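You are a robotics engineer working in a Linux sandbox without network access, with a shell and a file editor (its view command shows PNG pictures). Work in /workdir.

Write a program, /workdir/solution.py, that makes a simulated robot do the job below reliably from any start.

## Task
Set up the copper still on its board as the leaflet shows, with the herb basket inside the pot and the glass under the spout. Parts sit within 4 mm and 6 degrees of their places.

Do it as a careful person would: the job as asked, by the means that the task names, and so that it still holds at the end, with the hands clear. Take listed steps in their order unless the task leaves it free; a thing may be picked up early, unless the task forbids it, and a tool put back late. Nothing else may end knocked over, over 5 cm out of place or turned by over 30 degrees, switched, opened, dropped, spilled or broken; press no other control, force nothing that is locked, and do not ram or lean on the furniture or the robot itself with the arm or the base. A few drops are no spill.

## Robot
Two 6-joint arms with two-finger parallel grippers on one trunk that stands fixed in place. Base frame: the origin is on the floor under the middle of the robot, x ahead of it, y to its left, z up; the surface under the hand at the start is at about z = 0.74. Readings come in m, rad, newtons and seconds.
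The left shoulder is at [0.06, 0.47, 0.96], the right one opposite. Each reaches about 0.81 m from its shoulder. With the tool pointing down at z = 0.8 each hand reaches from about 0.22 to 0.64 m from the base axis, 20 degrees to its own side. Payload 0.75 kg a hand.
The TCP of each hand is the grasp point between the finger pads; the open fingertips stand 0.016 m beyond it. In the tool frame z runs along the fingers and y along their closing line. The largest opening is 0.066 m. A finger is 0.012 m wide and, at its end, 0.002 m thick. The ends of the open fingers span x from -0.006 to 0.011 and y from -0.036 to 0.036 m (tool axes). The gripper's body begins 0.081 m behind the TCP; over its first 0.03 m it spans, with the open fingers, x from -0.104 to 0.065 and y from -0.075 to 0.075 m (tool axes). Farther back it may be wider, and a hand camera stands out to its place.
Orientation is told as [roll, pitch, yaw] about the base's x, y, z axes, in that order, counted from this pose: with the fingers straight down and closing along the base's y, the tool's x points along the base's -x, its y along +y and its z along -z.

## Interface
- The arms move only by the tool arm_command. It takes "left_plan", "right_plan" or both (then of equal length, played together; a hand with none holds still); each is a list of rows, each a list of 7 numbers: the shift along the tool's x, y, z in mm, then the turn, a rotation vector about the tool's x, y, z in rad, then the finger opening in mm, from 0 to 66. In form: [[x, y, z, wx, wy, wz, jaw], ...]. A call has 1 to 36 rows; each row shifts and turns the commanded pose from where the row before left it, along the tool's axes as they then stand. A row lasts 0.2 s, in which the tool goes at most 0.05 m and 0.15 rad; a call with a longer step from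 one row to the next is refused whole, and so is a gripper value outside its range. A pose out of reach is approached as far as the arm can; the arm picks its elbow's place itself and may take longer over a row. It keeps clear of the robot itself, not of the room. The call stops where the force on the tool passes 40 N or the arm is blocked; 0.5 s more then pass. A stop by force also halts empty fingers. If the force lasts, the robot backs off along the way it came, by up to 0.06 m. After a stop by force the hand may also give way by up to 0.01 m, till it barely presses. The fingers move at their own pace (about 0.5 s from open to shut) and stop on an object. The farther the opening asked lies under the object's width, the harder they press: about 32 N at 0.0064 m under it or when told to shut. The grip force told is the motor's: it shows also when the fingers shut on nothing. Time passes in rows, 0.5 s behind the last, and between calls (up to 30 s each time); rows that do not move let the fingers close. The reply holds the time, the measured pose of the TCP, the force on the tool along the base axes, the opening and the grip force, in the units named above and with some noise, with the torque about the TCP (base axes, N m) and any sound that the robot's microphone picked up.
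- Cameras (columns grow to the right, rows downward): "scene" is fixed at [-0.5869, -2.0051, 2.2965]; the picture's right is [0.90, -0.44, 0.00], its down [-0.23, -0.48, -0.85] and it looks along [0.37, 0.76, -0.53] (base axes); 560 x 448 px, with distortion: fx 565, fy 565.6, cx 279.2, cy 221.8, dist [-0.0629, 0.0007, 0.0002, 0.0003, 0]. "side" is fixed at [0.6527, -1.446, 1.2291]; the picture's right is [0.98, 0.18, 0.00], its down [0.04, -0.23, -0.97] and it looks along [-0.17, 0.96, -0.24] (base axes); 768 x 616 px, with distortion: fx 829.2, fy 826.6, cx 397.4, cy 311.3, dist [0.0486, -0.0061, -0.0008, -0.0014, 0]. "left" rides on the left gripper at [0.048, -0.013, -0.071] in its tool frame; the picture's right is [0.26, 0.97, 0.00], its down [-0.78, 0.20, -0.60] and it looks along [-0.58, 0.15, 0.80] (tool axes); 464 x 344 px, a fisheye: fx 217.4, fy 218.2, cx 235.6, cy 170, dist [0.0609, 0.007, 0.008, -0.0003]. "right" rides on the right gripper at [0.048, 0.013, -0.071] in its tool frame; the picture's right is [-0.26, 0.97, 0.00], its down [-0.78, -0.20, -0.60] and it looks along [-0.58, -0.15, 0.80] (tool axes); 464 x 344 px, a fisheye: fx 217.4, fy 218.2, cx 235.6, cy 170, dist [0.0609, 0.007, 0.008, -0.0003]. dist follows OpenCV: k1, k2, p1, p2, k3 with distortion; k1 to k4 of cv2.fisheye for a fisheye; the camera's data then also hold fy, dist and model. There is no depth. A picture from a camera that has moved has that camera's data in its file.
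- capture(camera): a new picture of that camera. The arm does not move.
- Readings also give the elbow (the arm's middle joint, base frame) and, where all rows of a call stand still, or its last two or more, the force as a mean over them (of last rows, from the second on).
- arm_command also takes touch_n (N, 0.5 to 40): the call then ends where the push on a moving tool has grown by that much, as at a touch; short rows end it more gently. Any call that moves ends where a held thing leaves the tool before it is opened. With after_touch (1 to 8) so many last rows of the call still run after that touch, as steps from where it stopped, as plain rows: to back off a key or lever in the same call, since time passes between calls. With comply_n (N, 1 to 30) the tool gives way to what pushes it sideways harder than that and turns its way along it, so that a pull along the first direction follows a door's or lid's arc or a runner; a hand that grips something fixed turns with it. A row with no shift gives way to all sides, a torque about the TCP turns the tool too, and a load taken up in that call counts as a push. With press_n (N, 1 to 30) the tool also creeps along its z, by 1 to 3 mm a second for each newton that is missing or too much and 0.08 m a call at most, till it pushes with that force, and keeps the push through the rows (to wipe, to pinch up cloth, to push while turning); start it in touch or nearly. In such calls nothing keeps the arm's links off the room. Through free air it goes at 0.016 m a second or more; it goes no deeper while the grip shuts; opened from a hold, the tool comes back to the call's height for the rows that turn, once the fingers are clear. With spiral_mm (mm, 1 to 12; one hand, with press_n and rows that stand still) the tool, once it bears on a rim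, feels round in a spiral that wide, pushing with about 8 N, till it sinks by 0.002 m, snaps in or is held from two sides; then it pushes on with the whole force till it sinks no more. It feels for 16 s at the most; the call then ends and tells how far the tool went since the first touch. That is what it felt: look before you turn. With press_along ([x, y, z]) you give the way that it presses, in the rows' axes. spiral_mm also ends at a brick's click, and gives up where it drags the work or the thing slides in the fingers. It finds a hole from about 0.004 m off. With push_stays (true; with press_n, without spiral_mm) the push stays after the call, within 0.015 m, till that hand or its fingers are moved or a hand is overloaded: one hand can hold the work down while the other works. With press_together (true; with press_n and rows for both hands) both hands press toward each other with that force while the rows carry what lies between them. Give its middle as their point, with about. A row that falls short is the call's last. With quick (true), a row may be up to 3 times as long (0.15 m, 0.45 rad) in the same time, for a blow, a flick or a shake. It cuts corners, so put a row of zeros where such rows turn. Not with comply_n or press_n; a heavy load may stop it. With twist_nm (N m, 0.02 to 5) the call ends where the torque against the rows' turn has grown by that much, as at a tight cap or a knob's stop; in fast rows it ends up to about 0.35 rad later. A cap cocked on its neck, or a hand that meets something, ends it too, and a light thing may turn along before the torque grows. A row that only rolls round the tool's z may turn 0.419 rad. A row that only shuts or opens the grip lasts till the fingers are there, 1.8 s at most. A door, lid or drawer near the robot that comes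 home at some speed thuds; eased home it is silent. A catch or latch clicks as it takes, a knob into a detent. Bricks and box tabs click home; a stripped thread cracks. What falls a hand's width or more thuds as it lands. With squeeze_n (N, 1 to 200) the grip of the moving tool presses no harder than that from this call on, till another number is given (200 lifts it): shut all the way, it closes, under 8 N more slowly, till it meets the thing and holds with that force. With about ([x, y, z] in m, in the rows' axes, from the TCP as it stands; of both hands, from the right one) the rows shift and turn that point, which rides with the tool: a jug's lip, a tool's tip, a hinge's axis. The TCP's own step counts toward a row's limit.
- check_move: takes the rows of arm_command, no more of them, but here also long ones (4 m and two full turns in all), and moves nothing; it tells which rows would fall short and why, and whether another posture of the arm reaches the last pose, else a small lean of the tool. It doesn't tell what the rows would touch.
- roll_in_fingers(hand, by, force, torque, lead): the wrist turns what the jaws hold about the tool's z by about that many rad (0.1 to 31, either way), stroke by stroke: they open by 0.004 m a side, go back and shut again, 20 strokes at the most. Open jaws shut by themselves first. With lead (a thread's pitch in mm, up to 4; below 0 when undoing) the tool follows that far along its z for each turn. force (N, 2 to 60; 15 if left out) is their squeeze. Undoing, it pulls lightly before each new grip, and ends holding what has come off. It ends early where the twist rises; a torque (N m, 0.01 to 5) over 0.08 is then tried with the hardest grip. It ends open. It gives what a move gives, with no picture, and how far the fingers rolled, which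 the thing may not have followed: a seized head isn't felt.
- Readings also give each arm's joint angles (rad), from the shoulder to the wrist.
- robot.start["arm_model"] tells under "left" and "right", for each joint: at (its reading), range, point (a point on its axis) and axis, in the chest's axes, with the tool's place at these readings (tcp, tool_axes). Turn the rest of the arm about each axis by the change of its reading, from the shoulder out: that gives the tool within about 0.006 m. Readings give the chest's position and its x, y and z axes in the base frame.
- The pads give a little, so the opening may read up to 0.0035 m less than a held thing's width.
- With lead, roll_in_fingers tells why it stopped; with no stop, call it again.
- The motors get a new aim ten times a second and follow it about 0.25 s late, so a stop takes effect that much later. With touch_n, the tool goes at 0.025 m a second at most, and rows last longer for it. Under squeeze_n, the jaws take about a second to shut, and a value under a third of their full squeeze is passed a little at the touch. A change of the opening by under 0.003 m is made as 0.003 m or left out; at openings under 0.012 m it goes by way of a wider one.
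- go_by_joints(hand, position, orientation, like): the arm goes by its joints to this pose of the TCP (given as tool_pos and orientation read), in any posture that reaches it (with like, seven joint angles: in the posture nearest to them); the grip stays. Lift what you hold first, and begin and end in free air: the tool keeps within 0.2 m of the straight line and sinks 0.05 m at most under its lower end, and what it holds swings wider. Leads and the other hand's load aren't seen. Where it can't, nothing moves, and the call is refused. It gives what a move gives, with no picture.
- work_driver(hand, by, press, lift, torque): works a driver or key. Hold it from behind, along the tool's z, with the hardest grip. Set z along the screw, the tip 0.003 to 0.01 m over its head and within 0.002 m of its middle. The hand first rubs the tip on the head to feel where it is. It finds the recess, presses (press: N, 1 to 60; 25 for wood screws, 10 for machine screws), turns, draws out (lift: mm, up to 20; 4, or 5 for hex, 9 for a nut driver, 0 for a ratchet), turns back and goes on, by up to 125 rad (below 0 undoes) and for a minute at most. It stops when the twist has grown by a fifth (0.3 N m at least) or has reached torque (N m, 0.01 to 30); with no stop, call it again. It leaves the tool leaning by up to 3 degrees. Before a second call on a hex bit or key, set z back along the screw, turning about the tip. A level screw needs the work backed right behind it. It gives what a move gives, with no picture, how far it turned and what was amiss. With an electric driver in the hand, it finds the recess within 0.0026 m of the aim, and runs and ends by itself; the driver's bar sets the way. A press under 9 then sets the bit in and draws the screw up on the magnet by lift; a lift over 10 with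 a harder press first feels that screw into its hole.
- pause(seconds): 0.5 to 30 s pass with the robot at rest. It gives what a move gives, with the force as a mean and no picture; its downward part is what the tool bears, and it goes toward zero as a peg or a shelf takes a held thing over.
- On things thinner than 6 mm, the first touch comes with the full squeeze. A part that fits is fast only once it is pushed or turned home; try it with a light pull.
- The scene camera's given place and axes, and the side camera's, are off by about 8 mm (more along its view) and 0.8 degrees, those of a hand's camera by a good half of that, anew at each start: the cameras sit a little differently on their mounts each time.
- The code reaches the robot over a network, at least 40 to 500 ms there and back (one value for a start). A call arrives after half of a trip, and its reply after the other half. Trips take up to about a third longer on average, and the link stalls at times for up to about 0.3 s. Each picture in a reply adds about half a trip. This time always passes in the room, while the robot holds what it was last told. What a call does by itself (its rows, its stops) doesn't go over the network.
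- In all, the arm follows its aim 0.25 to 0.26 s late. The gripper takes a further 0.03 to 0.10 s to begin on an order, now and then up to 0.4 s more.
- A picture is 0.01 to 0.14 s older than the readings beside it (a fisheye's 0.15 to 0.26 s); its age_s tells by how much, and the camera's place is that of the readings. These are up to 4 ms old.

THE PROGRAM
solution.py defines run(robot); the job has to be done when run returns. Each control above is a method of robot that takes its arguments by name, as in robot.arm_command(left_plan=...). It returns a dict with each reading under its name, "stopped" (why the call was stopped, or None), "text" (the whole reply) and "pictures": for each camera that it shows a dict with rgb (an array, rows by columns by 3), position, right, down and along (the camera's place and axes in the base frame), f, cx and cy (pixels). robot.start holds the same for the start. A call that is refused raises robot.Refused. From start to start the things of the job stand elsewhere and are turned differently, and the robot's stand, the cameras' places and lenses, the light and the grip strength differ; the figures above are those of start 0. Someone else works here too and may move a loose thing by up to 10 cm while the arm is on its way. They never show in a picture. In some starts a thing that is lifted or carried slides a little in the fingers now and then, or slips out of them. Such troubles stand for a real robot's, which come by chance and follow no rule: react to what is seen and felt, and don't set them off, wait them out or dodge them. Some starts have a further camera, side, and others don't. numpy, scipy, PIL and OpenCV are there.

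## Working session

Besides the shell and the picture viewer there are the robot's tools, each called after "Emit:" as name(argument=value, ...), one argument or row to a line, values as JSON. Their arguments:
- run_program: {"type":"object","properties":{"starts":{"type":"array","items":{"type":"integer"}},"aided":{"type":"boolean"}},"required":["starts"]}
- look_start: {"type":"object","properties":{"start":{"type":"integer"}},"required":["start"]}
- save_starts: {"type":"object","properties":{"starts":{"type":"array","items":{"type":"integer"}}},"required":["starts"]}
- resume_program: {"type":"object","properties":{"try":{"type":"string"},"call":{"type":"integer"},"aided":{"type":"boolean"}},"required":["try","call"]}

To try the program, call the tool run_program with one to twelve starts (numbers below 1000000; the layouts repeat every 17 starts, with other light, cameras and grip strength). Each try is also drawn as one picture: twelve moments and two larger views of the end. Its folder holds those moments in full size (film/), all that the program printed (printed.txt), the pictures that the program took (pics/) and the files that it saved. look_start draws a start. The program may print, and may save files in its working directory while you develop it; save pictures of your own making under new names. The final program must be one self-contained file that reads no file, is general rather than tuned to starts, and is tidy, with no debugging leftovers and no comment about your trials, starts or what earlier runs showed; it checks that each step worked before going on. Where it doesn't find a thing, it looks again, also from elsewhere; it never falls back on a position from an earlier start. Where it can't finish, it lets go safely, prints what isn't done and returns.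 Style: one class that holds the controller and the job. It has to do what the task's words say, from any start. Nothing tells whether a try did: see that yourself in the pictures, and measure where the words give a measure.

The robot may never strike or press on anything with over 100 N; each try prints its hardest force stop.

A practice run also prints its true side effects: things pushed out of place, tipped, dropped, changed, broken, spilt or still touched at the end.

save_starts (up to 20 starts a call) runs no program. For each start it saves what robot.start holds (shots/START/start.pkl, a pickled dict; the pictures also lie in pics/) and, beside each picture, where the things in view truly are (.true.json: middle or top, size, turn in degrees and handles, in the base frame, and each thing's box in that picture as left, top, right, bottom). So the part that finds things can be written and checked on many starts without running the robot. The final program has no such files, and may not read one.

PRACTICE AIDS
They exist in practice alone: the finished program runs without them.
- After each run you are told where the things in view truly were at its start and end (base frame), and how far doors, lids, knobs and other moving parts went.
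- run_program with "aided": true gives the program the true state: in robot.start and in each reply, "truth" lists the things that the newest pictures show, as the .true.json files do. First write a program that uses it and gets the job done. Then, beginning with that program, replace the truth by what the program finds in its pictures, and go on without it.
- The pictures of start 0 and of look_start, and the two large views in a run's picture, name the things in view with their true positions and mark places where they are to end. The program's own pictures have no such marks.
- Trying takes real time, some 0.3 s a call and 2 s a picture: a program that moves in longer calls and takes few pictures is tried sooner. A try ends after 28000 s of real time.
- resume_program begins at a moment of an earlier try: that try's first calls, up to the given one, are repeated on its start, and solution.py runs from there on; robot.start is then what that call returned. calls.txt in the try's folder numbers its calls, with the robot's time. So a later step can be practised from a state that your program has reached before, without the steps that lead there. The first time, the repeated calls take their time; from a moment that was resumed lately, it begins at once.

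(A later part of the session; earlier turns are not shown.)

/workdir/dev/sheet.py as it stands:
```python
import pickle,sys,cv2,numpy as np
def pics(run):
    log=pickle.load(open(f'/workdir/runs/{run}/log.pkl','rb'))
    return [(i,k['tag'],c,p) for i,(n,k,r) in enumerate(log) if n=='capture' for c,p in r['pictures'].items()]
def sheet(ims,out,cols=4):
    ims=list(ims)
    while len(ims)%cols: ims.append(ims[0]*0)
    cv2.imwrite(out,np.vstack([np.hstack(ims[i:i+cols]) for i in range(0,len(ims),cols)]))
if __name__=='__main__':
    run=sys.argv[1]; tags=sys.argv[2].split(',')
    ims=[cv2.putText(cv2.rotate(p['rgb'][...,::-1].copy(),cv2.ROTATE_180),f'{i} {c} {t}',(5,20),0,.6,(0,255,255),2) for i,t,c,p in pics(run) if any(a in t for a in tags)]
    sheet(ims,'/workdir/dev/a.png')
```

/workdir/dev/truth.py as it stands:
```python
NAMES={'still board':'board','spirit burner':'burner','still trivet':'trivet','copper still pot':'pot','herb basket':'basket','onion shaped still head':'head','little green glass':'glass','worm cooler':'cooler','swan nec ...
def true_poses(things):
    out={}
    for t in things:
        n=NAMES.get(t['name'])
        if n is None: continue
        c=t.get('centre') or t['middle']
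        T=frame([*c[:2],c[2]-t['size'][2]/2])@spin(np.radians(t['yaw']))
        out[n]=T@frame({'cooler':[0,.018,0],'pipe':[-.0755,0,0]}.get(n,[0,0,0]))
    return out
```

```bash
cd /workdir; cat dev/tail_log.py; cat dev/sum.py; cat dev/lg.sh; cat dev/ed.py; cat dev/p5.py; cat dev/r2.py
```

```text
import pickle,time,os,traceback
from sys import exit
np.set_printoptions(precision=1,suppress=True,linewidth=200)
exec(open('/workdir/dev/truth.py').read())
CFG=dict(resume=None,until=None)
exec(open('/workdir/dev/cfg.py').read())
LOG=open('log.txt','w',buffering=1); T0=time.time(); os.makedirs('v',exist_ok=True); os.makedirs('st',exist_ok=True)
class Tap:
    def __init__(s,r): s.r=r; s.start=r.start; s.n=0; s.Refused=r.Refused; s.truth={}; s.fresh={}; s.t=0; s.take(r.start)
    def take(s,r):
        s.t=r.get('t',s.t)
        if r.get('pictures') and 'truth' in r:
            P=true_poses(r['truth']); s.fresh={NAMES[t['name']]:(t,P[NAMES[t['name']]]) for t in r['truth'] if t['name'] in NAMES}; s.moved(); s.truth.update(s.fresh)
    def moved(s):
        B=getattr(StillBuilder,'me',None)
        for n,(t,P) in s.fresh.items():
            if n in s.truth and B and (n!=getattr(B,'active',None) or not getattr(B,'touched',0)):
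                t0,P0=s.truth[n]; d=np.array(t['centre'])-t0['centre']
                if np.linalg.norm(d)>.0015 or abs(t['tilt']-t0['tilt'])>2: say('   MOVED',n,V(d),'yaw',t['yaw']-t0['yaw'],'tilt',t['tilt'])
    def __getattr__(s,k):
        def f(**a):
            r=getattr(s.r,k)(**a); s.n+=1; s.take(r)
            extra=[l for l in r['text'].split('\n') if not l.startswith(('left_','right_','t:','chest','head pan','taken','stops so far')) and 'joints allow' not in l and l.strip()]
            if r.get('stopped') or extra: say('   !!',r.get('stopped'),extra)
            return r
        return f
def say(*a): print(f'{TAP.n} t{TAP.t:.0f}',*a,file=LOG)
def V(x,k=1e3): return '('+' '.join(f'{v*k:.1f}' for v in np.ravel(x))+')'
def wrap(name,before=None,after=None):
    f=getattr(StillBuilder,name)
    def g(B,*a,**k):
        if before: before(B,*a,**k)
        try: r=f(B,*a,**k)
        except Failure as e: say('  FAIL in',name,repr(e)); raise
        if after: after(B,r,*a,**k)
        return r
    setattr(StillBuilder,name,g)
def tilt_of(T): return np.degrees(np.arccos(-T[2,2]))
def after_look(B,v,hand,names=None):
    n=getattr(B,'active',None); s=f' look {hand[0]} '+' '.join(f"{m[:4]}{'' if f.good else '?'}{f.support*100:.0f}"+(f'/{f.surprise:.0f}' if f.surprise>4.5 else '') for m,f in v.fits.items())
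    if n in B.anchor:
        P=B.pose(n)
        if n in B.held_by: s+=f' | grip {V(apply(inverse(B.own_pose(n)),PAD))} w{B.width[B.held_by[n]]*1e3:.1f}'
        if all(m in B.anchor for m in [PARTS[n].support]+['cooler']*(n=='pipe')):
            S=B.seat(n)
            if np.linalg.norm((P-S)[:3,3])<.07: s+=f' | seat {V((P-S)[:3,3])}'+(f' yaw {np.degrees(wrapped(heading(P)-heading(S),PERIOD[n])):.1f}' if n in PERIOD else '')
        s+=f' lean {np.degrees(lean(P)):.1f}'
        if n in TAP.fresh: t,Q=TAP.fresh[n]; s+=f" | true z{Q[2,3]*1e3:.0f} tilt {t['tilt']} d{V((P-Q)[:3,3])}"
    say(s)
    L=dict(v.lens); L['rgb']=cv2.imencode('.png',L['rgb'])[1]
    pickle.dump(dict(lens=L,hand=hand,camera=v.camera,mount=B.mount(hand),poses={m:B.pose(m) for m in B.anchor},tools={h:B.tool(h) for h in HANDS},width=dict(B.width),joints=v.joints,truth=TAP.fresh,fits={m:(f.support,f.count,f.good,f.pose) for m,f in v.fits.items()},active=n),open(f'v/{TAP.n}.pkl','wb'))
def save(B,tag): pickle.dump(({k:v for k,v in B.__dict__.items() if k not in('robot',)},TAP.n,TAP.truth),open(f'st/{tag}.pkl','wb'))
def before_advance(B,name='review'):
    if getattr(B,'active',None)!=name: B.active=name if name in PARTS else None; B.touched=0; save(B,name); say('=====',name,f'wall {time.time()-T0:.0f}')
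    save(B,f'c{TAP.n}')
    if time.time()-T0>CFG.get('wall',2400) or CFG['until']==name: raise SystemExit
def after_drive(B,r,hand,stages,*a,**k):
    e=gap(stages[-1][-1],B.tool(hand)); F=B.reading[hand+'_force']
    if np.linalg.norm(e[:3])>.005 or np.linalg.norm(F)>25 or CFG.get('moves'): say(f'   drive {hand[0]} {len(stages)} err {V(B.tool(hand)[:3,:3]@e[:3])} {np.degrees(np.linalg.norm(e[3:])):.1f}deg F{V(F,1)}')
DR=[]
def before_drive(B,hand,stages,pace=1,learn=True): DR.append(dict(n=TAP.n,hand=hand,q0=B.joints[hand].copy(),want=B.reading_for(hand,stages[-1][-1]),lag=B.lag[hand].copy(),load=B.load_of(hand),own=B.load_of(hand) and B.own_pose(B.load_of(hand)),pace=pace,learn=learn))
def after_drive2(B,r,hand,*a,**k): DR[-1].update(q1=B.joints[hand].copy(),cmd=B.command[hand],F=B.reading[hand+'_force'])
wrap('drive',before_drive,after_drive2)
wrap('look',after=after_look); wrap('advance',before_advance); wrap('review',before_advance); wrap('drive',after=after_drive)
wrap('pick',lambda B,h,n,i:say('PICK',h,n,f'tilt {tilt_of(B.pose(n)@PARTS[n].frames[i]):.0f} at',V(apply(PARTS[n].frames[i],PAD)),'from',V(B.pose(n)[:3,3],100),'q',V(B.postures(h,B.pose(n)@PARTS[n].frames[i]),1)))
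wrap('set_jaw',lambda B,*a,**k:setattr(B,'touched',1),after=lambda B,r,h,o,**k:say(f'  jaw {h[0]} {o*1e3:.0f} -> {B.width[h]*1e3:.1f} F',B.reading[h+'_grip_force']))
wrap('watch',after=lambda B,v,h,t,*a,**k:say(f'  watch az {np.degrees(np.arctan2(v.way[1],v.way[0])):.0f} dip {np.degrees(np.arcsin(-v.way[2])):.0f} d {np.linalg.norm(v.camera[:3,3]-t):.2f}'))
for m in ('insert','lower','set_down','find_again','let_go','survey','recover','inspect','lose','tour','put_away'): wrap(m,lambda B,*a,m=m,**k:say(m.upper(),*[x for x in a if isinstance(x,str)]))
def run(robot):
    global TAP
    TAP=Tap(robot); B=StillBuilder.me=StillBuilder.__new__(StillBuilder)
    if CFG['resume']:
        D,TAP.n,TAP.truth=pickle.load(open(CFG['resume'],'rb')); B.__dict__.update(dict(suspicion=dict.fromkeys(SHAPES,0.),searches=dict.fromkeys(SHAPES,0),unsafe=np.zeros((0,3)),done=set(),shunned={h:[] for h in HANDS})); B.__dict__.update(D); B.robot=TAP; B.active=None
        StillBuilder.take_control=lambda *a:None; first=StillBuilder.survey
        def skip(B): StillBuilder.survey=first
        StillBuilder.survey=skip
    else: B.__init__(TAP)
    try: B.build()
    except SystemExit: pass
    except BaseException: traceback.print_exc(file=LOG); print(traceback.format_exc()[-300:])
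    save(B,'end'); pickle.dump(DR,open('st/drives.pkl','wb')); say('END',f'wall {time.time()-T0:.0f}'); print('home:',sum(B.is_home(n) for n in PARTS),f'wall {time.time()-T0:.0f}')
# short account of runs: python dev/sum.py 014
import sys,re,glob,numpy as np
for f in sorted(glob.glob(f'/workdir/runs/{sys.argv[1]}*/log.txt')):
    print('##',f.split('/')[-2]); cur=None; parts=[]
    for l in open(f):
        m=re.match(r'(\d+) t(\d+) (.*)',l)
        if not m: print('  ',l.rstrip()[:150]); continue
        n,t,x=int(m[1]),int(m[2]),m[3]
        if x.startswith('=====') or x.startswith('END'): cur=dict(name=x.split()[1][:4] if x[0]=='=' else x,n=n,t=t,g=[],low=0,ev=[],sup=[],seat=''); parts.append(cur); continue
        if cur is None: continue
        g=re.search(r'grip \((.*?)\)',x)
        if g: cur['g'].append([float(v) for v in g[1].split()])
        s=re.search(r' '+cur['name']+r'\??(\d+)',x)
        if s and 'look' in x: cur['sup'].append(int(s[1]))
        s=re.search(r'seat (\(.*?\)( yaw \S+)?)',x)
        if s: cur['seat']=s[1]
        if x.startswith('LOWER'): cur['low']+=1
        if x.startswith('PICK'): cur['ev'].append(f'{n}:'+x[5]+x.split()[4]); cur['g'].append(None)
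        if x.startswith(('SET_DOWN','FIND')): cur['ev'].append(f'{n}:'+x[:4])
        if 'FAIL in advance' in x: cur['ev'].append(f'{n}:'+re.sub(r'.*\([\'"]|[\'"]\)|the ','',x)[:34])
        if 'MOVED' in x: cur['ev'].append(f'{n}:'+' '.join(x.split()[:5]))
        if '!!' in x: cur['ev'].append(f'{n}:!'+re.sub(r'.*?(\(row \d+: |hand\): |\[.)','',x,count=1)[:36])
    for p,q in zip(parts,parts[1:]+[None]):
        if p['name'].startswith('END'): print('  ',p['n'],p['t'],p['name']); continue
        d=[np.linalg.norm(np.subtract(a,b)) for a,b in zip(p['g'],p['g'][1:]) if a and b]
        print(f"  {p['n']} {p['name']} {(q['t']-p['t']) if q else '?'}s low{p['low']} slide{max(d,default=0):.0f} sup{min(p['sup'],default=0)}/{int(np.median(p['sup'] or [0]))} {p['seat']}",'; '.join(p['ev'][:int(sys.argv[2]) if len(sys.argv)>2 else 9]))
#!/bin/bash
# lg.sh RUN from to [keep-regex]
grep -v "!! None \['stops so far[^']*'\]$" /workdir/runs/$1/log.txt | awk -v a=$2 -v b=$3 '$1>=a && $1<=b' | python3 -c "
import sys,re
keep=sys.argv[1].split(',')
for l in sys.stdin:
    if ' look ' in l:
        h,*r=l.rstrip().split(' | '); w=h.split(); l=' '.join(w[:1]+w[3:4]+[x for x in w[4:] if not re.match(r'[a-z]{3,4}\??\d',x) or x[:3] in keep])+' '+' '.join(r)
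    print(l.rstrip().replace('   ',' ')[:170])
" "$4"
def sub(f,a,b):
    f='/workdir/src/'+[x for x in __import__('os').listdir('/workdir/src') if x.startswith(f)][0]
    s=open(f).read(); assert s.count(a)==1,(f,a,s.count(a)); open(f,'w').write(s.replace(a,b))
def rep(f,a,b,new):
    f='/workdir/src/'+[x for x in __import__('os').listdir('/workdir/src') if x.startswith(f)][0]
    s=open(f).read(); i=s.index(a); j=s.index(b,i+1) if b else len(s); open(f,'w').write(s[:i]+new+s[j:])
from p1 import *
B=builder(7); n='glass'
for m in PARTS:
    if m==n: break
    B.believe(m,B.seat(m),spread(1,1))
sc=B.clouds([n]); S=frame(B.seat(n)[:3,3]); h='right'
print('     ',' '.join('%12d'%t for t in range(45,91,7)))
for az in range(5,70,5):
    row=[]
    for t in range(45,91,7):
        T=S@grasp_at((0,0,50),aimed(az*DEG,t*DEG)); q=joints_for(h,T)
        row.append('%3.0f %3.0f %2.0f'%(q[1]*100,(q[2]-CROOK)*100,q[4]*100)+'%3.0f'%(1e3*min(room(h,x,.052,sc) for x in (T,raised(T,.012)))))
    print('%5d'%az,'|'.join(row))
print(pickle.load(open('shots/7/start.pkl','rb'))['arm_model']['right'] if 0 else [j['range'] for j in pickle.load(open('shots/7/start.pkl','rb'))['arm_model']['right']['joints']])
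from lib import *
run=sys.argv[1]
for tag in sys.argv[2:]:
    B=restore(run,tag); h=list(B.held_by.values())[0]; n=B.load_of(h); T=B.tool(h)
    print(tag,'q',B.joints[h],'tool',T[:3,3]*100,'cmd-read',(B.command[h]-B.read_pose(h))[:3,3]*1e3,'F',B.reading[h+'_force'],B.reading[h+'_moment'],'room',round(1e3*room(h,T,B.width[h],B.scene(h),(SHAPES[n],B.own_pose(n)))))
DR=pickle.load(open(f'/workdir/runs/{run}/st/drives.pkl','rb'))
for d in DR:
    if 200<d['n']<226 and d['hand']=='right': print(d['n'],d['q0'],d['want'],d.get('q1'),d.get('F'))
```

```bash
cd /workdir; export OMP_NUM_THREADS=1 OPENBLAS_NUM_THREADS=1; ls runs/015_start5; tail -25 runs/015_start5/log.txt | cut -c1-260; cat runs/015_start3/calls.txt | sed -n 205,225p | cut -c1-300
```

```text
calls.txt
film
film.png
log.txt
pics
printed.txt
solution.py
st
v
631 t1161  look r pipe80 ther81 | grip (-0.1 -0.3 37.7) w32.3 | seat (-0.4 0.6 23.1) lean 1.0 | true z1058 tilt 2 d(3.5 4.6 1.5)
631 t1161 LOWER left thermometer
633 t1164  look l pipe81 ther80 | grip (-0.4 0.3 37.3) w32.1 | seat (-0.5 0.4 15.7) lean 1.2 | true z1051 tilt 2 d(3.4 3.3 1.0)
634 t1164  look r pipe79 ther77 | grip (-0.1 -0.2 37.5) w32.1 | seat (-0.7 0.8 15.5) lean 1.0 | true z1051 tilt 2 d(3.2 3.7 0.8)
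636 t1166  look l pipe84 ther75 | grip (-0.6 0.3 37.3) w32.3 | seat (-0.4 0.8 2.0) lean 1.1 | true z1037 tilt 2 d(4.4 2.7 1.4)
637 t1166  look r pipe78 ther72 | grip (-0.2 -0.2 37.6) w32.3 | seat (-0.7 1.2 1.7) lean 0.8 | true z1037 tilt 2 d(4.2 3.2 1.0)
637 t1166 LET_GO left thermometer
638 t1168   jaw l 46 -> 46.2 F 0.1
639 t1168  look l pipe89 ther68 | seat (-0.7 0.5 1.8) lean 1.8 | true z1036 tilt 0 d(4.1 3.6 2.2)
640 t1171 INSPECT thermometer
641 t1171  look l pipe85 ther68 | seat (-0.6 0.3 1.8) lean 1.7 | true z1036 tilt 0 d(4.2 3.4 2.1)
642 t1171  look r pipe82 ther77 | seat (-1.1 0.8 1.4) lean 1.6 | true z1036 tilt 0 d(3.8 3.8 1.8)
642 t1171 ===== review wall 1279
645 t1183  look l boar78 pipe77 cool72 pot79 head77 triv88 rest75
645 t1183   watch az -78 dip 29 d 0.28
648 t1193  look l boar78 pipe77 cool71 pot75 rest86 head78 glas78 ther78
648 t1193   watch az 4 dip 31 d 0.28
651 t1206  look r pipe69 cool78 pot84 head81
651 t1206   watch az 3 dip 29 d 0.28
652 t1214    drive r 3 err (2.8 -2.6 4.1) 1.3deg F(10.4 0.8 0.4)
653 t1214  look r boar94 pipe81 pot75 head79 cool76 ther66
653 t1214   watch az 96 dip 4 d 0.34
654 t1216   jaw l 66 -> 66.0 F 0.1
655 t1217   jaw r 66 -> 66.0 F 0.0
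656 t1223 END wall 1311
205 413.2 s arm_command
206 414.8 s arm_command
207 414.9 s capture
208 416.5 s arm_command
209 418.1 s arm_command
210 418.3 s capture
211 420.7 s arm_command
212 422.0 s arm_command
213 423.2 s arm_command
214 425.0 s arm_command
215 426.2 s arm_command
216 427.5 s arm_command
217 430.0 s arm_command
218 431.2 s arm_command
219 432.5 s arm_command
220 434.7 s arm_command
221 436.1 s arm_command
222 437.4 s arm_command
223 445.7 s arm_command
224 449.3 s arm_command
225 449.5 s capture
```

```bash
cd /workdir; export OMP_NUM_THREADS=1 OPENBLAS_NUM_THREADS=1; dev/lg.sh 015_start3 198 232 pot,tri; grep -n '!!' runs/015_start3/log.txt | cut -c1-400; dev/lg.sh 015_start5 560 590 the,pip
```

```text
199 r pot70 lean 0.0 true z740 tilt 0 d(4.6 5.5 0.0)
201 r pot77 lean 0.0 true z740 tilt 0 d(4.6 5.5 0.0)
203 r pot75 lean 0.0 true z740 tilt 0 d(4.5 5.5 0.0)
207 r pot81 lean 0.0 true z740 tilt 0 d(4.5 5.5 0.0)
208 t416 jaw r 0 -> 53.6 F 32.6
210 r pot86 grip (-0.2 -0.6 92.4) w53.6 lean 0.8 true z755 tilt 1 d(3.4 5.6 1.0)
210 t418 INSERT right pot
211 t421  !! stopped in row 6 (right hand): the force on the tool passed its limit at 40 N (the readings are from after the stop); the commanded pose is now the measured 
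211 t421 FAIL in drive Failure('the right arm was stopped')
211 t421 FAIL in drive Failure('the right arm was stopped')
211 t421 FAIL in insert Failure('the right arm was stopped')
211 t421 FAIL in advance Failure('the right arm was stopped')
211 t421 RECOVER
212 t422 jaw r 0 -> 53.6 F 33.1
213 t423 jaw l 66 -> 66.1 F 0.1
213 t423 INSERT right pot
214 t425  !! stopped in row 5 (right hand): the force on the tool passed its limit at 40 N (the readings are from after the stop); the commanded pose is now the measured 
214 t425 FAIL in drive Failure('the right arm was stopped')
214 t425 FAIL in drive Failure('the right arm was stopped')
214 t425 FAIL in insert Failure('the right arm was stopped')
214 t425 FAIL in advance Failure('the right arm was stopped')
214 t425 RECOVER
215 t426 jaw r 0 -> 53.6 F 32.8
216 t428 jaw l 66 -> 66.1 F 0.1
216 t428 INSERT right pot
217 t430  !! stopped in row 9 (right hand): the force on the tool passed its limit at 40 N (the readings are from after the stop); the commanded pose is now the measured 
217 t430 FAIL in drive Failure('the right arm was stopped')
217 t430 FAIL in drive Failure('the right arm was stopped')
217 t430 FAIL in insert Failure('the right arm was stopped')
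217 t430 FAIL in advance Failure('the right arm was stopped')
217 t430 RECOVER
218 t431 jaw r 0 -> 53.6 F 33.0
219 t432 jaw l 66 -> 66.1 F 0.1
219 t432 INSERT right pot
220 t435  !! stopped in row 6 (right hand): the force on the tool passed its limit at 40 N (the readings are from after the stop); the commanded pose is now the measured 
220 t435 FAIL in drive Failure('the right arm was stopped')
220 t435 FAIL in drive Failure('the right arm was stopped')
220 t435 FAIL in insert Failure('the right arm was stopped')
220 t435 FAIL in advance Failure('the right arm was stopped')
220 t435 RECOVER
221 t436 jaw r 0 -> 53.6 F 33.6
222 t437 jaw l 66 -> 66.1 F 0.1
222 t437 INSERT right pot
224 t449  drive r 3 err (3.9 4.1 16.8) 2.6deg F(8.0 11.7 -4.3)
225 r pot86 grip (-0.1 -0.6 92.5) w53.6 seat (9.7 4.9 42.4) lean 2.4 true z857 tilt 3 d(7.2 5.0 0.9)
227 l pot78 triv82 grip (-0.2 -0.5 92.6) w53.6 seat (8.7 3.9 42.3) lean 2.3 true z857 tilt 3 d(6.2 5.0 0.9)
227 t456 watch az -71 dip 16 d 0.32
228 t458  drive r 1 err (3.1 1.0 8.9) 1.6deg F(-4.1 -5.4 -7.8)
229 t460  drive r 1 err (1.7 1.2 4.8) 0.7deg F(-6.3 -7.6 -6.6)
230 t461  drive r 1 err (1.7 1.1 5.6) 0.7deg F(-6.0 -7.8 -7.4)
232 r pot84 grip (-0.3 -0.5 92.6) w53.6 seat (-0.7 -2.0 14.1) lean 0.3 true z829 tilt 1 d(4.8 4.1 0.6)
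105:211 t421    !! stopped in row 6 (right hand): the force on the tool passed its limit at 40 N (the readings are from after the stop); the commanded pose is now the measured one ['stops so far: 1, the hardest at 40 N', 'stopped in row 6 (right hand): the force on the tool passed its limit at 40 N (the readings are from after the stop); the commanded pose is now the measured one']
111:212 t422    !! None ['stops so far: 1, the hardest at 40 N']
113:213 t423    !! None ['stops so far: 1, the hardest at 40 N']
116:214 t425    !! stopped in row 5 (right hand): the force on the tool passed its limit at 40 N (the readings are from after the stop); the commanded pose is now the measured one ['stops so far: 2, the hardest at 40 N', 'stopped in row 5 (right hand): the force on the tool passed its limit at 40 N (the readings are from after the stop); the commanded pose is now the measured one']
122:215 t426    !! None ['stops so far: 2, the hardest at 40 N']
124:216 t428    !! None ['stops so far: 2, the hardest at 40 N']
127:217 t430    !! stopped in row 9 (right hand): the force on the tool passed its limit at 40 N (the readings are from after the stop); the commanded pose is now the measured one ['stops so far: 3, the hardest at 40 N', 'stopped in row 9 (right hand): the force on the tool passed its limit at 40 N (the readings are from after the stop); the commanded pose is now the measured one']
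133:218 t431    !! None ['stops so far: 3, the hardest at 40 N']
135:219 t432    !! None ['stops so far: 3, the hardest at 40 N']
138:220 t435    !! stopped in row 6 (right hand): the force on the tool passed its limit at 40 N (the readings are from after the stop); the commanded pose is now the measured one ['stops so far: 4, the hardest at 40 N', 'stopped in row 6 (right hand): the force on the tool passed its limit at 40 N (the readings are from after the stop); the commanded pose is now the measured one']
144:221 t436    !! None ['stops so far: 4, the hardest at 40 N']
146:222 t437    !! None ['stops so far: 4, the hardest at 40 N']
149:223 t446    !! None ['stops so far: 4, the hardest at 40 N']
150:224 t449    !! None ['stops so far: 4, the hardest at 40 N']
153:226 t456    !! None ['stops so far: 4, the hardest at 40 N']
156:228 t458    !! None ['stops so far: 4, the hardest at 40 N']
158:229 t460    !! None ['stops so far: 4, the hardest at 40 N']
160:230 t461    !! None ['stops so far: 4, the hardest at 40 N']
162:231 t463    !! None ['stops so far: 4, the hardest at 40 N']
164:233 t466    !! None ['stops so far: 4, the hardest at 40 N']
167:235 t467    !! None ['stops so far: 4, the hardest at 40 N']
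169:236 t469    !! None ['stops so far: 4, the hardest at 40 N']
170:237 t470    !! None ['stops so far: 4, the hardest at 40 N']
171:238 t472    !! None ['stops so far: 4, the hardest at 40 N']
175:241 t474    !! None ['stops so far: 4, the hardest at 40 N']
176:242 t476    !! None ['stops so far: 4, the hardest at 40 N']
177:243 t477    !! None ['stops so far: 4, the hardest at 40 N']
178:244 t478    !! None ['stops so far: 4, the hardest at 40 N']
182:247 t481    !! None ['stops so far: 4, the hardest at 40 N']
186:250 t483    !! None ['stops so far: 4, the hardest at 40 N']
189:252 t486    !! None ['stops so far: 4, the hardest at 40 N']
195:255 t495    !! None ['stops so far: 4, the hardest at 40 N']
197:256 t501    !! None ['stops so far: 4, the hardest at 40 N']
199:258 t503    !! None ['stops so far: 4, the hardest at 40 N']
201:260 t505    !! None ['stops so far: 4, the hardest at 40 N']
202:261 t507    !! None ['stops so far: 4, the hardest at 40 N']
204:263 t509    !! None ['stops so far: 4, the hardest at 40 N']
205:264 t510    !! None ['stops so far: 4, the hardest at 40 N']
206:265 t512    !! None ['stops so far: 4, the hardest at 40 N']
208:267 t514    !! None ['stops so far: 4, the hardest at 40 N']
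210:268 t515    !! None ['stops so far: 4, the hardest at 40 N']
213:270 t521    !! None ['stops so far: 4, the hardest at 40 N']
215:272 t522    !! None ['stops so far: 4, the hardest at 40 N']
216:273 t524    !! None ['stops so far: 4, the hardest at 40 N']
217:274 t525    !! None ['stops so far: 4, the hardest at 40 N']
219:276 t527    !! None ['stops so far: 4, the hardest at 40 N']
221:277 t529    !! None ['stops so far: 4, the hardest at 40 N']
224:279 t531    !! None ['stops so far: 4, the hardest at 40 N']
228:281 t539    !! None ['stops so far: 4, the hardest at 40 N']
229:282 t545    !! None ['stops so far: 4, the hardest at 40 N']
232:284 t548    !! None ['stops so far: 4, the hardest at 40 N']
235:286 t550    !! None ['stops so far: 4, the hardest at 40 N']
236:287 t551    !! None ['stops so far: 4, the hardest at 40 N']
238:289 t553    !! None ['stops so far: 4, the hardest at 40 N']
240:291 t555    !! None ['stops so far: 4, the hardest at 40 N']
242:292 t557    !! None ['stops so far: 4, the hardest at 40 N']
246:294 t565    !! None ['stops so far: 4, the hardest at 40 N']
247:295 t566    !! None ['stops so far: 4, the hardest at 40 N']
249:297 t573    !! None ['stops so far: 4, the hardest at 40 N']
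253:299 t575    !! None ['stops so far: 4, the hardest at 40 N']
254:300 t576    !! None ['stops so far: 4, the hardest at 40 N']
255:301 t578    !! None ['stops so far: 4, the hardest at 40 N']
256:302 t580    !! None ['stops so far: 4, the hardest at 40 N']
258:304 t583    !! None ['stops so far: 4, the hardest at 40 N']
261:306 t584    !! None ['stops so far: 4, the hardest at 40 N']
264:309 t586    !! None ['stops so far: 4, the hardest at 40 N']
265:310 t588    !! None ['stops so far: 4, the hardest at 40 N']
266:311 t589    !! None ['stops so far: 4, the hardest at 40 N']
267:312 t591    !! None ['stops so far: 4, the hardest at 40 N']
270:315 t593    !! None ['stops so far: 4, the hardest at 40 N']
271:316 t594    !! None ['stops so far: 4, the hardest at 40 N']
272:317 t596    !! None ['stops so far: 4, the hardest at 40 N']
273:318 t597    !! None ['stops so far: 4, the hardest at 40 N']
276:321 t599    !! None ['stops so far: 4, the hardest at 40 N']
277:322 t600    !! None ['stops so far: 4, the hardest at 40 N']
278:323 t602    !! None ['stops so far: 4, the hardest at 40 N']
279:324 t603    !! None ['stops so far: 4, the hardest at 40 N']
282:327 t605    !! None ['stops so far: 4, the hardest at 40 N']
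283:328 t607    !! None ['stops so far: 4, the hardest at 40 N']
284:329 t608    !! None ['stops so far: 4, the hardest at 40 N']
285:330 t610    !! None ['stops so far: 4, the hardest at 40 N']
288:333 t612    !! None ['stops so far: 4, the hardest at 40 N']
289:334 t613    !! None ['stops so far: 4, the hardest at 40 N']
290:335 t615    !! None ['stops so far: 4, the hardest at 40 N']
293:338 t617    !! None ['stops so far: 4, the hardest at 40 N']
294:339 t618    !! None ['stops so far: 4, the hardest at 40 N']
295:340 t620    !! None ['stops so far: 4, the hardest at 40 N']
296:341 t621    !! None ['stops so far: 4, the hardest at 40 N']
299:343 t623    !! None ['stops so far: 4, the hardest at 40 N']
302:346 t626    !! None ['stops so far: 4, the hardest at 40 N']
305:349 t628    !! None ['stops so far: 4, the hardest at 40 N']
309:352 t630    !! None ['stops so far: 4, the hardest at 40 N']
312:354 t633    !! None ['stops so far: 4, the hardest at 40 N']
318:357 t642    !! None ['stops so far: 4, the hardest at 40 N']
319:358 t646    !! None ['stops so far: 4, the hardest at 40 N']
321:360 t648    !! None ['stops so far: 4, the hardest at 40 N']
323:362 t650    !! None ['stops so far: 4, the hardest at 40 N']
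324:363 t651    !! None ['stops so far: 4, the hardest at 40 N']
326:365 t653    !! None ['stops so far: 4, the hardest at 40 N']
327:366 t655    !! None ['stops so far: 4, the hardest at 40 N']
328:367 t656    !! None ['stops so far: 4, the hardest at 40 N']
329:368 t658    !! None ['stops so far: 4, the hardest at 40 N']
331:370 t660    !! None ['stops so far: 4, the hardest at 40 N']
332:371 t661    !! None ['stops so far: 4, the hardest at 40 N']
333:372 t662    !! None ['stops so far: 4, the hardest at 40 N']
334:373 t664    !! None ['stops so far: 4, the hardest at 40 N']
335:374 t665    !! None ['stops so far: 4, the hardest at 40 N']
337:375 t667    !! stopped in row 5 (right hand): the held thing left the tool; the commanded pose is now the measured one ['stops so far: 4, the hardest at 40 N', 'stopped in row 5 (right hand): the held thing left the tool; the commanded pose is now the measured one']
343:376 t669    !! None ['stops so far: 4, the hardest at 40 N']
346:377 t670    !! None ['stops so far: 4, the hardest at 40 N']
348:378 t671    !! None ['stops so far: 4, the hardest at 40 N']
350:379 t674    !! None ['stops so far: 4, the hardest at 40 N']
351:380 t681    !! None ['stops so far: 4, the hardest at 40 N']
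354:381 t686    !! None ['stops so far: 4, the hardest at 40 N']
357:383 t690    !! None ['stops so far: 4, the hardest at 40 N']
360:385 t695    !! None ['stops so far: 4, the hardest at 40 N']
365:387 t708    !! None ['stops so far: 4, the hardest at 40 N']
366:388 t714    !! None ['stops so far: 4, the hardest at 40 N']
368:390 t716    !! None ['stops so far: 4, the hardest at 40 N']
370:392 t718    !! None ['stops so far: 4, the hardest at 40 N']
371:393 t720    !! None ['stops so far: 4, the hardest at 40 N']
373:394 t721    !! None ['stops so far: 4, the hardest at 40 N']
375:395 t722    !! None ['stops so far: 4, the hardest at 40 N']
377:397 t725    !! None ['stops so far: 4, the hardest at 40 N']
378:398 t726    !! None ['stops so far: 4, the hardest at 40 N']
379:399 t728    !! None ['stops so far: 4, the hardest at 40 N']
380:400 t729    !! None ['stops so far: 4, the hardest at 40 N']
382:402 t731    !! None ['stops so far: 4, the hardest at 40 N']
383:403 t732    !! None ['stops so far: 4, the hardest at 40 N']
385:404 t734    !! None ['stops so far: 4, the hardest at 40 N']
388:406 t742    !! None ['stops so far: 4, the hardest at 40 N']
390:408 t750    !! None ['stops so far: 4, the hardest at 40 N']
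391:409 t751    !! None ['stops so far: 4, the hardest at 40 N']
395:411 t753    !! None ['stops so far: 4, the hardest at 40 N']
396:412 t754    !! None ['stops so far: 4, the hardest at 40 N']
397:413 t756    !! None ['stops so far: 4, the hardest at 40 N']
399:415 t761    !! None ['stops so far: 4, the hardest at 40 N']
403:417 t762    !! None ['stops so far: 4, the hardest at 40 N']
404:418 t764    !! None ['stops so far: 4, the hardest at 40 N']
405:419 t765    !! None ['stops so far: 4, the hardest at 40 N']
406:420 t767    !! None ['stops so far: 4, the hardest at 40 N']
410:423 t769    !! None ['stops so far: 4, the hardest at 40 N']
413:426 t771    !! None ['stops so far: 4, the hardest at 40 N']
417:429 t773    !! None ['stops so far: 4, the hardest at 40 N']
420:431 t776    !! None ['stops so far: 4, the hardest at 40 N']
426:434 t789    !! None ['stops so far: 4, the hardest at 40 N']
427:435 t794    !! None ['stops so far: 4, the hardest at 40 N']
429:437 t797    !! None ['stops so far: 4, the hardest at 40 N']
431:439 t799    !! None ['stops so far: 4, the hardest at 40 N']
432:440 t800    !! None ['stops so far: 4, the hardest at 40 N']
434:442 t802    !! None ['stops so far: 4, the hardest at 40 N']
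435:443 t804    !! None ['stops so far: 4, the hardest at 40 N']
437:444 t805    !! None ['stops so far: 4, the hardest at 40 N']
438:445 t807    !! None ['stops so far: 4, the hardest at 40 N']
440:447 t809    !! None ['stops so far: 4, the hardest at 40 N']
441:448 t810    !! None ['stops so far: 4, the hardest at 40 N']
442:449 t812    !! None ['stops so far: 4, the hardest at 40 N']
443:450 t813    !! None ['stops so far: 4, the hardest at 40 N']
444:451 t815    !! None ['stops so far: 4, the hardest at 40 N']
446:452 t816    !! None ['stops so far: 4, the hardest at 40 N']
449:454 t825    !! None ['stops so far: 4, the hardest at 40 N']
450:455 t829    !! None ['stops so far: 4, the hardest at 40 N']
452:457 t836    !! None ['stops so far: 4, the hardest at 40 N']
456:459 t838    !! None ['stops so far: 4, the hardest at 40 N']
457:460 t840    !! None ['stops so far: 4, the hardest at 40 N']
458:461 t841    !! None ['stops so far: 4, the hardest at 40 N']
459:462 t842    !! None ['stops so far: 4, the hardest at 40 N']
461:464 t845    !! None ['stops so far: 4, the hardest at 40 N']
464:466 t847    !! None ['stops so far: 4, the hardest at 40 N']
465:467 t849    !! None ['stops so far: 4, the hardest at 40 N']
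466:468 t850    !! None ['stops so far: 4, the hardest at 40 N']
467:469 t852    !! None ['stops so far: 4, the hardest at 40 N']
470:472 t854    !! None ['stops so far: 4, the hardest at 40 N']
471:473 t855    !! None ['stops so far: 4, the hardest at 40 N']
472:474 t856    !! None ['stops so far: 4, the hardest at 40 N']
473:475 t858    !! None ['stops so far: 4, the hardest at 40 N']
476:478 t860    !! None ['stops so far: 4, the hardest at 40 N']
477:479 t862    !! None ['stops so far: 4, the hardest at 40 N']
478:480 t863    !! None ['stops so far: 4, the hardest at 40 N']
479:481 t864    !! None ['stops so far: 4, the hardest at 40 N']
482:484 t866    !! None ['stops so far: 4, the hardest at 40 N']
483:485 t868    !! None ['stops so far: 4, the hardest at 40 N']
484:486 t869    !! None ['stops so far: 4, the hardest at 40 N']
485:487 t871    !! None ['stops so far: 4, the hardest at 40 N']
489:490 t873    !! None ['stops so far: 4, the hardest at 40 N']
493:493 t875    !! None ['stops so far: 4, the hardest at 40 N']
496:495 t878    !! None ['stops so far: 4, the hardest at 40 N']
502:498 t888    !! None ['stops so far: 4, the hardest at 40 N']
504:499 t893    !! None ['stops so far: 4, the hardest at 40 N']
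507:501 t896    !! None ['stops so far: 4, the hardest at 40 N']
509:503 t898    !! None ['stops so far: 4, the hardest at 40 N']
510:504 t899    !! None ['stops so far: 4, the hardest at 40 N']
511:505 t901    !! None ['stops so far: 4, the hardest at 40 N']
513:507 t903    !! None ['stops so far: 4, the hardest at 40 N']
514:508 t904    !! None ['stops so far: 4, the hardest at 40 N']
515:509 t906    !! None ['stops so far: 4, the hardest at 40 N']
516:510 t907    !! None ['stops so far: 4, the hardest at 40 N']
518:512 t909    !! None ['stops so far: 4, the hardest at 40 N']
519:513 t910    !! None ['stops so far: 4, the hardest at 40 N']
521:514 t912    !! None ['stops so far: 4, the hardest at 40 N']
524:516 t919    !! None ['stops so far: 4, the hardest at 40 N']
527:518 t927    !! None ['stops so far: 4, the hardest at 40 N']
530:520 t928    !! None ['stops so far: 4, the hardest at 40 N']
531:521 t930    !! None ['stops so far: 4, the hardest at 40 N']
533:522 t932    !! None ['stops so far: 4, the hardest at 40 N']
535:524 t938    !! None ['stops so far: 4, the hardest at 40 N']
538:526 t939    !! None ['stops so far: 4, the hardest at 40 N']
539:527 t941    !! None ['stops so far: 4, the hardest at 40 N']
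543:530 t943    !! None ['stops so far: 4, the hardest at 40 N']
546:533 t946    !! None ['stops so far: 4, the hardest at 40 N']
550:536 t948    !! None ['stops so far: 4, the hardest at 40 N']
553:538 t950    !! None ['stops so far: 4, the hardest at 40 N']
559:541 t962    !! None ['stops so far: 4, the hardest at 40 N']
560:542 t967    !! None ['stops so far: 4, the hardest at 40 N']
562:544 t969    !! None ['stops so far: 4, the hardest at 40 N']
564:546 t972    !! None ['stops so far: 4, the hardest at 40 N']
566:548 t974    !! None ['stops so far: 4, the hardest at 40 N']
567:549 t975    !! None ['stops so far: 4, the hardest at 40 N']
568:550 t976    !! None ['stops so far: 4, the hardest at 40 N']
569:551 t978    !! None ['stops so far: 4, the hardest at 40 N']
571:553 t980    !! None ['stops so far: 4, the hardest at 40 N']
573:554 t982    !! None ['stops so far: 4, the hardest at 40 N']
576:556 t990    !! None ['stops so far: 4, the hardest at 40 N']
577:557 t992    !! None ['stops so far: 4, the hardest at 40 N']
579:559 t1000    !! None ['stops so far: 4, the hardest at 40 N']
582:561 t1002    !! None ['stops so far: 4, the hardest at 40 N']
583:562 t1003    !! None ['stops so far: 4, the hardest at 40 N']
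584:563 t1004    !! None ['stops so far: 4, the hardest at 40 N']
586:564 t1006    !! None ['stops so far: 4, the hardest at 40 N']
588:566 t1009    !! None ['stops so far: 4, the hardest at 40 N']
591:568 t1011    !! None ['stops so far: 4, the hardest at 40 N']
592:569 t1012    !! None ['stops so far: 4, the hardest at 40 N']
595:572 t1014    !! None ['stops so far: 4, the hardest at 40 N']
596:573 t1016    !! None ['stops so far: 4, the hardest at 40 N']
597:574 t1017    !! None ['stops so far: 4, the hardest at 40 N']
598:575 t1019    !! None ['stops so far: 4, the hardest at 40 N']
601:578 t1021    !! None ['stops so far: 4, the hardest at 40 N']
605:581 t1023    !! None ['stops so far: 4, the hardest at 40 N']
608:584 t1026    !! None ['stops so far: 4, the hardest at 40 N']
612:587 t1028    !! None ['stops so far: 4, the hardest at 40 N']
615:589 t1031    !! None ['stops so far: 4, the hardest at 40 N']
621:592 t1039    !! None ['stops so far: 4, the hardest at 40 N']
622:593 t1047    !! None ['stops so far: 4, the hardest at 40 N']
625:595 t1049    !! None ['stops so far: 4, the hardest at 40 N']
628:597 t1051    !! None ['stops so far: 4, the hardest at 40 N']
629:598 t1052    !! None ['stops so far: 4, the hardest at 40 N']
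631:600 t1055    !! None ['stops so far: 4, the hardest at 40 N']
632:601 t1056    !! None ['stops so far: 4, the hardest at 40 N']
633:602 t1058    !! None ['stops so far: 4, the hardest at 40 N']
634:603 t1059    !! None ['stops so far: 4, the hardest at 40 N']
638:606 t1062    !! None ['stops so far: 4, the hardest at 40 N']
643:607 t1063    !! None ['stops so far: 4, the hardest at 40 N']
645:608 t1065    !! None ['stops so far: 4, the hardest at 40 N']
647:609 t1068    !! None ['stops so far: 4, the hardest at 40 N']
649:610 t1074    !! None ['stops so far: 4, the hardest at 40 N']
653:611 t1078    !! None ['stops so far: 4, the hardest at 40 N']
656:613 t1081    !! None ['stops so far: 4, the hardest at 40 N']
660:615 t1088    !! None ['stops so far: 4, the hardest at 40 N']
664:617 t1100    !! None ['stops so far: 4, the hardest at 40 N']
665:618 t1105    !! None ['stops so far: 4, the hardest at 40 N']
667:620 t1107    !! None ['stops so far: 4, the hardest at 40 N']
669:622 t1109    !! None ['stops so far: 4, the hardest at 40 N']
670:623 t1111    !! None ['stops so far: 4, the hardest at 40 N']
672:625 t1113    !! None ['stops so far: 4, the hardest at 40 N']
673:626 t1115    !! None ['stops so far: 4, the hardest at 40 N']
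674:627 t1116    !! None ['stops so far: 4, the hardest at 40 N']
676:629 t1118    !! None ['stops so far: 4, the hardest at 40 N']
677:630 t1119    !! None ['stops so far: 4, the hardest at 40 N']
678:631 t1121    !! None ['stops so far: 4, the hardest at 40 N']
680:632 t1122    !! None ['stops so far: 4, the hardest at 40 N']
683:634 t1132    !! None ['stops so far: 4, the hardest at 40 N']
684:635 t1137    !! None ['stops so far: 4, the hardest at 40 N']
687:637 t1146    !! None ['stops so far: 4, the hardest at 40 N']
691:639 t1147    !! None ['stops so far: 4, the hardest at 40 N']
693:640 t1149    !! None ['stops so far: 4, the hardest at 40 N']
694:641 t1150    !! None ['stops so far: 4, the hardest at 40 N']
696:642 t1152    !! None ['stops so far: 4, the hardest at 40 N']
698:644 t1160    !! None ['stops so far: 4, the hardest at 40 N']
699:645 t1162    !! None ['stops so far: 4, the hardest at 40 N']
702:647 t1163    !! None ['stops so far: 4, the hardest at 40 N']
703:648 t1165    !! None ['stops so far: 4, the hardest at 40 N']
704:649 t1166    !! None ['stops so far: 4, the hardest at 40 N']
705:650 t1168    !! None ['stops so far: 4, the hardest at 40 N']
708:653 t1170    !! None ['stops so far: 4, the hardest at 40 N']
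709:654 t1171    !! None ['stops so far: 4, the hardest at 40 N']
710:655 t1173    !! None ['stops so far: 4, the hardest at 40 N']
711:656 t1174    !! None ['stops so far: 4, the hardest at 40 N']
715:659 t1176    !! None ['stops so far: 4, the hardest at 40 N']
718:662 t1179    !! None ['stops so far: 4, the hardest at 40 N']
722:665 t1181    !! None ['stops so far: 4, the hardest at 40 N']
725:667 t1183    !! None ['stops so far: 4, the hardest at 40 N']
730:670 t1189    !! None ['stops so far: 4, the hardest at 40 N']
731:671 t1192    !! None ['stops so far: 4, the hardest at 40 N']
735:673 t1200    !! None ['stops so far: 4, the hardest at 40 N']
738:675 t1208    !! None ['stops so far: 4, the hardest at 40 N']
739:676 t1212    !! None ['stops so far: 4, the hardest at 40 N']
743:678 t1221    !! None ['stops so far: 4, the hardest at 40 N']
744:679 t1225    !! None ['stops so far: 4, the hardest at 40 N']
747:681 t1227    !! None ['stops so far: 4, the hardest at 40 N']
749:682 t1228    !! None ['stops so far: 4, the hardest at 40 N']
751:683 t1231    !! None ['stops so far: 4, the hardest at 40 N']
752:684 t1238    !! None ['stops so far: 4, the hardest at 40 N']
560 r pipe80 ther87 grip (-1.1 1.4 36.3) w32.6 seat (-0.9 0.7 23.5) lean 0.8 true z1058 tilt 2 d(2.5 4.6 1.8)
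565 l ther80 grip (-1.1 1.4 36.3) w32.6 seat (-0.3 1.0 26.7) lean 0.5 true z1062 tilt 1 d(2.1 4.8 1.0)
565 t1074 LOWER left thermometer
567 l pipe83 ther82 grip (-1.5 2.0 35.9) w32.6 seat (0.0 0.2 17.2) lean 0.8 true z1052 tilt 1 d(3.3 4.1 1.6)
568 r pipe83 ther83 grip (-1.3 1.5 36.2) w32.6 seat (-0.3 0.7 17.0) lean 0.7 true z1052 tilt 1 d(3.0 4.6 1.3)
570 l pipe84 ther79 grip (-1.7 2.2 35.8) w32.6 seat (-0.2 -0.3 2.5) lean 1.0 true z1037 tilt 1 d(4.0 3.5 1.8)
571 r pipe83 grip (-1.7 2.2 35.8) w32.6 seat (-0.2 -0.4 2.5) lean 1.0 true z1037 tilt 1 d(4.1 3.5 1.8)
571 t1079 LET_GO left thermometer
572 t1081 jaw l 47 -> 46.4 F 0.1
573 l pipe89 ther75 seat (0.5 -0.7 2.1) lean 4.3 true z1036 tilt 5 d(3.6 4.3 2.4)
574 t1084 INSPECT thermometer
575 l pipe88 ther67 seat (0.5 -0.8 2.0) lean 4.7 true z1036 tilt 5 d(3.6 4.2 2.3)
576 r pipe81 ther71 seat (0.0 -0.1 1.6) lean 4.5 true z1036 tilt 5 d(3.2 4.7 1.9)
576 t1084 PICK left thermometer tilt 86 at (0.0 0.0 36.5) from (62.6 1.9 103.8) q (0.6 0.7 1.0 1.7 0.5 -1.8)
579 l pipe88 ther68 seat (-0.1 0.0 1.4) lean 4.7 true z1036 tilt 5 d(3.0 4.8 1.8)
581 l pipe86 ther69 seat (-0.2 -0.0 1.4) lean 4.8 true z1036 tilt 5 d(3.0 4.8 1.8)
584 l pipe89 ther72 seat (-0.0 -0.2 1.5) lean 4.7 true z1036 tilt 5 d(3.0 4.7 1.8)
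586 l pipe87 ther73 seat (0.1 -0.3 1.5) lean 4.7 true z1036 tilt 5 d(3.1 4.6 1.9)
587 t1104 jaw l 0 -> 32.3 F 30.9
589 l ther77 grip (-0.4 -0.1 37.5) w32.3 seat (-1.6 0.5 42.1) lean 3.9 true z1077 tilt 5 d(2.4 4.4 1.4)
589 t1106 INSERT left thermometer
```

```bash
cd /workdir; for f in runs/*/log.txt; do x=$(awk '/LET_GO (left|right) thermometer/{on=1;printf " |"} /PICK|=====/{on=0} on&&/true z/{match($0,/true z[0-9]+ tilt [0-9]+/); printf " %s", substr($0,RSTART+6,RLENGTH-6)}' $f | sed 's/ tilt /:/g'); [ -n "$x" ] && echo $f $x; done; cat dev/lib.py | head -60
```

```text
runs/014_start13/log.txt | 733:76 729:64 729:64 729:64
runs/014_start6/log.txt | 740:180 740:180 740:180 740:180 740:180 740:180 740:180 740:180
runs/015_start12/log.txt | 1036:0 1036:0 1036:0
runs/015_start3/log.txt | 1036:6 1036:6 1036:6
runs/015_start5/log.txt | 1036:5 1036:5 1036:5 | 1036:0 1036:0 1036:0
import glob,pickle,sys,time
sys.path.insert(0,'/workdir/dev')
_src=''.join(open(_f).read() for _f in sorted(glob.glob('/workdir/src/*.py'))); open('/workdir/dev/_all.py','w').write(_src)
exec(compile(_src,'/workdir/dev/_all.py','exec'))
from sheet import sheet
np.set_printoptions(precision=2,suppress=True,linewidth=190)
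NS=SimpleNamespace
exec(open('/workdir/dev/truth.py').read())
def overlay(view,items,s=2,label='',mask=False,gamma=1):
    im=((view.image[...,::-1]/255)**gamma*255).astype(np.uint8)
    if mask: im[view.usable==0,2]=np.maximum(im[view.usable==0,2],170)
    im=cv2.resize(im,None,fx=s,fy=s,interpolation=cv2.INTER_CUBIC)
    for X,c in items:
        for u in project(view.lens,X): cv2.circle(im,tuple(np.round(((u+.5)*s-.5)*16).astype(int)),12,c,-1,shift=4)
    return cv2.putText(cv2.rotate(im,cv2.ROTATE_180),label,(5,20),0,.55,(0,255,255),2)
def layout(s):
    import json; out={}
    for f in glob.glob(f'/workdir/shots/{s}/pics/*.true.json'):
        j=json.load(open(f)); out.update(true_poses(j if isinstance(j,list) else j['things']))
    return out
def restore(run,tag):
    B=StillBuilder.__new__(StillBuilder); D,n,truth=pickle.load(open(f'/workdir/runs/{run}/st/{tag}.pkl','rb')); B.__dict__.update(D); B.truth=truth; return B
```

```bash
cd /workdir; grep -v '!! None' runs/015_start3/log.txt | tail -32 | cut -c1-190; grep -v '!! None' runs/015_start12/log.txt | grep -A8 -B8 'LET_GO.*thermo' | cut -c1-190
```

```text
643 t1152  look r ther81 | grip (-0.2 -0.0 36.8) w32.2 | seat (0.8 -0.9 32.7) lean 1.2 | true z1069 tilt 2 d(5.0 3.9 -0.2)
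646 t1162  look l pipe90 ther78 | grip (-0.1 0.5 36.8) w32.2 | seat (0.0 -0.8 33.3) lean 1.1 | true z1069 tilt 2 d(4.3 5.0 0.4)
646 t1162   watch az -81 dip -10 d 0.26
651 t1168  look r pipe85 ther83 | grip (-0.2 0.3 36.9) w32.2 | seat (0.3 -1.2 22.2) lean 0.6 | true z1058 tilt 2 d(4.7 4.5 0.3)
652 t1168  look l pipe90 ther73 | grip (-0.1 0.4 36.8) w32.2 | seat (0.2 -1.2 22.4) lean 0.4 | true z1058 tilt 2 d(4.6 4.6 0.5)
657 t1174  look r ther83 | grip (-0.2 0.3 36.9) w32.2 | seat (-0.2 -0.5 23.4) lean 0.7 | true z1059 tilt 2 d(4.1 4.3 0.4)
658 t1174  look l pipe93 ther73 | grip (-0.2 0.4 36.9) w32.2 | seat (-0.2 -0.5 23.4) lean 0.4 | true z1059 tilt 2 d(4.2 4.3 0.5)
658 t1174 LOWER right thermometer
660 t1176  look r pipe92 ther84 | grip (-0.2 0.3 37.0) w32.2 | seat (0.1 -0.0 14.1) lean 0.9 | true z1050 tilt 2 d(4.5 4.7 0.2)
661 t1176  look l pipe94 ther79 | grip (-0.1 0.8 36.9) w32.2 | seat (-0.1 0.1 14.3) lean 0.5 | true z1050 tilt 2 d(4.2 4.8 0.3)
663 t1179  look r pipe88 ther81 | grip (-0.2 0.8 37.1) w32.2 | seat (-0.0 0.4 0.2) lean 0.4 | true z1036 tilt 3 d(4.4 5.1 0.3)
664 t1179  look l pipe95 ther81 | grip (-0.1 1.2 37.0) w32.2 | seat (-0.3 0.4 0.4) lean 0.2 | true z1036 tilt 2 d(4.0 5.1 0.4)
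664 t1179 LET_GO right thermometer
665 t1181   jaw r 46 -> 46.3 F 0.0
666 t1181  look r pipe87 ther65 | seat (0.2 0.2 -0.1) lean 2.7 | true z1036 tilt 6 d(5.5 4.9 -0.0)
667 t1183 INSPECT thermometer
668 t1183  look r pipe77 ther64 | seat (0.5 0.3 -0.1) lean 2.7 | true z1036 tilt 6 d(5.8 5.1 0.0)
669 t1183  look l pipe94 ther76 | seat (0.0 0.3 0.3) lean 3.5 | true z1036 tilt 6 d(5.4 5.2 0.4)
669 t1183 ===== review wall 1205
671 t1192    drive l 1 err (2.7 1.5 -6.3) 0.7deg F(0.8 -2.0 -2.8)
672 t1192  look l boar84 pipe94 cool82 pot86 head83 rest81 triv82
672 t1192   watch az -63 dip 29 d 0.28
674 t1200  look l boar84 cool77 pipe96 pot88 head79 triv86
674 t1200   watch az -20 dip 15 d 0.28
676 t1212    drive r 1 err (-2.8 4.0 2.4) 1.1deg F(5.3 8.3 1.0)
677 t1212  look r boar85 pipe76 cool74 pot88 rest75 head74 ther87 hold87
677 t1212   watch az -5 dip 30 d 0.28
680 t1225  look r boar81 pipe68 pot71 head83 triv89 cool66 burn58 ther77
680 t1225   watch az 101 dip 1 d 0.28
681 t1227   jaw l 66 -> 65.7 F 0.2
682 t1228   jaw r 66 -> 66.1 F 0.1
684 t1238 END wall 1241
434 t752   watch az -6 dip -10 d 0.17
438 t756  look r pipe82 ther83 | grip (-0.1 -0.1 35.5) w32.5 | seat (-0.5 0.1 23.2) lean 0.5 | true z1059 tilt 0 d(-1.3 -3.7 0.3)
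439 t756  look l pipe95 ther81 | grip (-0.1 -0.1 35.4) w32.5 | seat (-0.4 0.3 23.3) lean 0.4 | true z1059 tilt 0 d(-1.2 -3.6 0.4)
439 t756 LOWER right thermometer
441 t758  look r pipe80 ther83 | grip (-0.0 -0.0 35.4) w32.5 | seat (1.3 0.3 14.0) lean 0.2 | true z1050 tilt 0 d(-2.3 -3.6 0.1)
442 t758  look l pipe93 ther76 | grip (-0.0 -0.1 35.2) w32.5 | seat (1.7 0.7 14.2) lean 0.9 | true z1050 tilt 0 d(-2.0 -3.2 0.3)
444 t760  look r pipe80 ther78 | grip (0.0 0.0 35.3) w32.5 | seat (0.6 0.8 2.1) lean 0.9 | true z1037 tilt 1 d(-2.0 -4.1 1.2)
445 t760  look l pipe93 ther75 | grip (-0.0 -0.0 35.3) w32.5 | seat (0.8 1.0 2.0) lean 1.1 | true z1037 tilt 1 d(-1.8 -3.9 1.1)
445 t760 LET_GO right thermometer
446 t762   jaw r 46 -> 46.5 F 0.1
447 t762  look r pipe88 ther73 | seat (1.5 1.4 0.8) lean 0.3 | true z1036 tilt 0 d(-1.1 -3.6 0.9)
448 t764 INSPECT thermometer
449 t764  look r pipe88 ther66 | seat (1.5 1.3 0.6) lean 0.7 | true z1036 tilt 0 d(-1.0 -3.7 0.7)
450 t764  look l pipe95 ther80 | seat (1.1 0.5 0.7) lean 0.6 | true z1036 tilt 0 d(-1.3 -4.3 0.8)
450 t764 ===== review wall 837
453 t774  look l boar80 pipe96 cool75 pot91 head78 triv96
453 t774   watch az 9 dip 15 d 0.28
```

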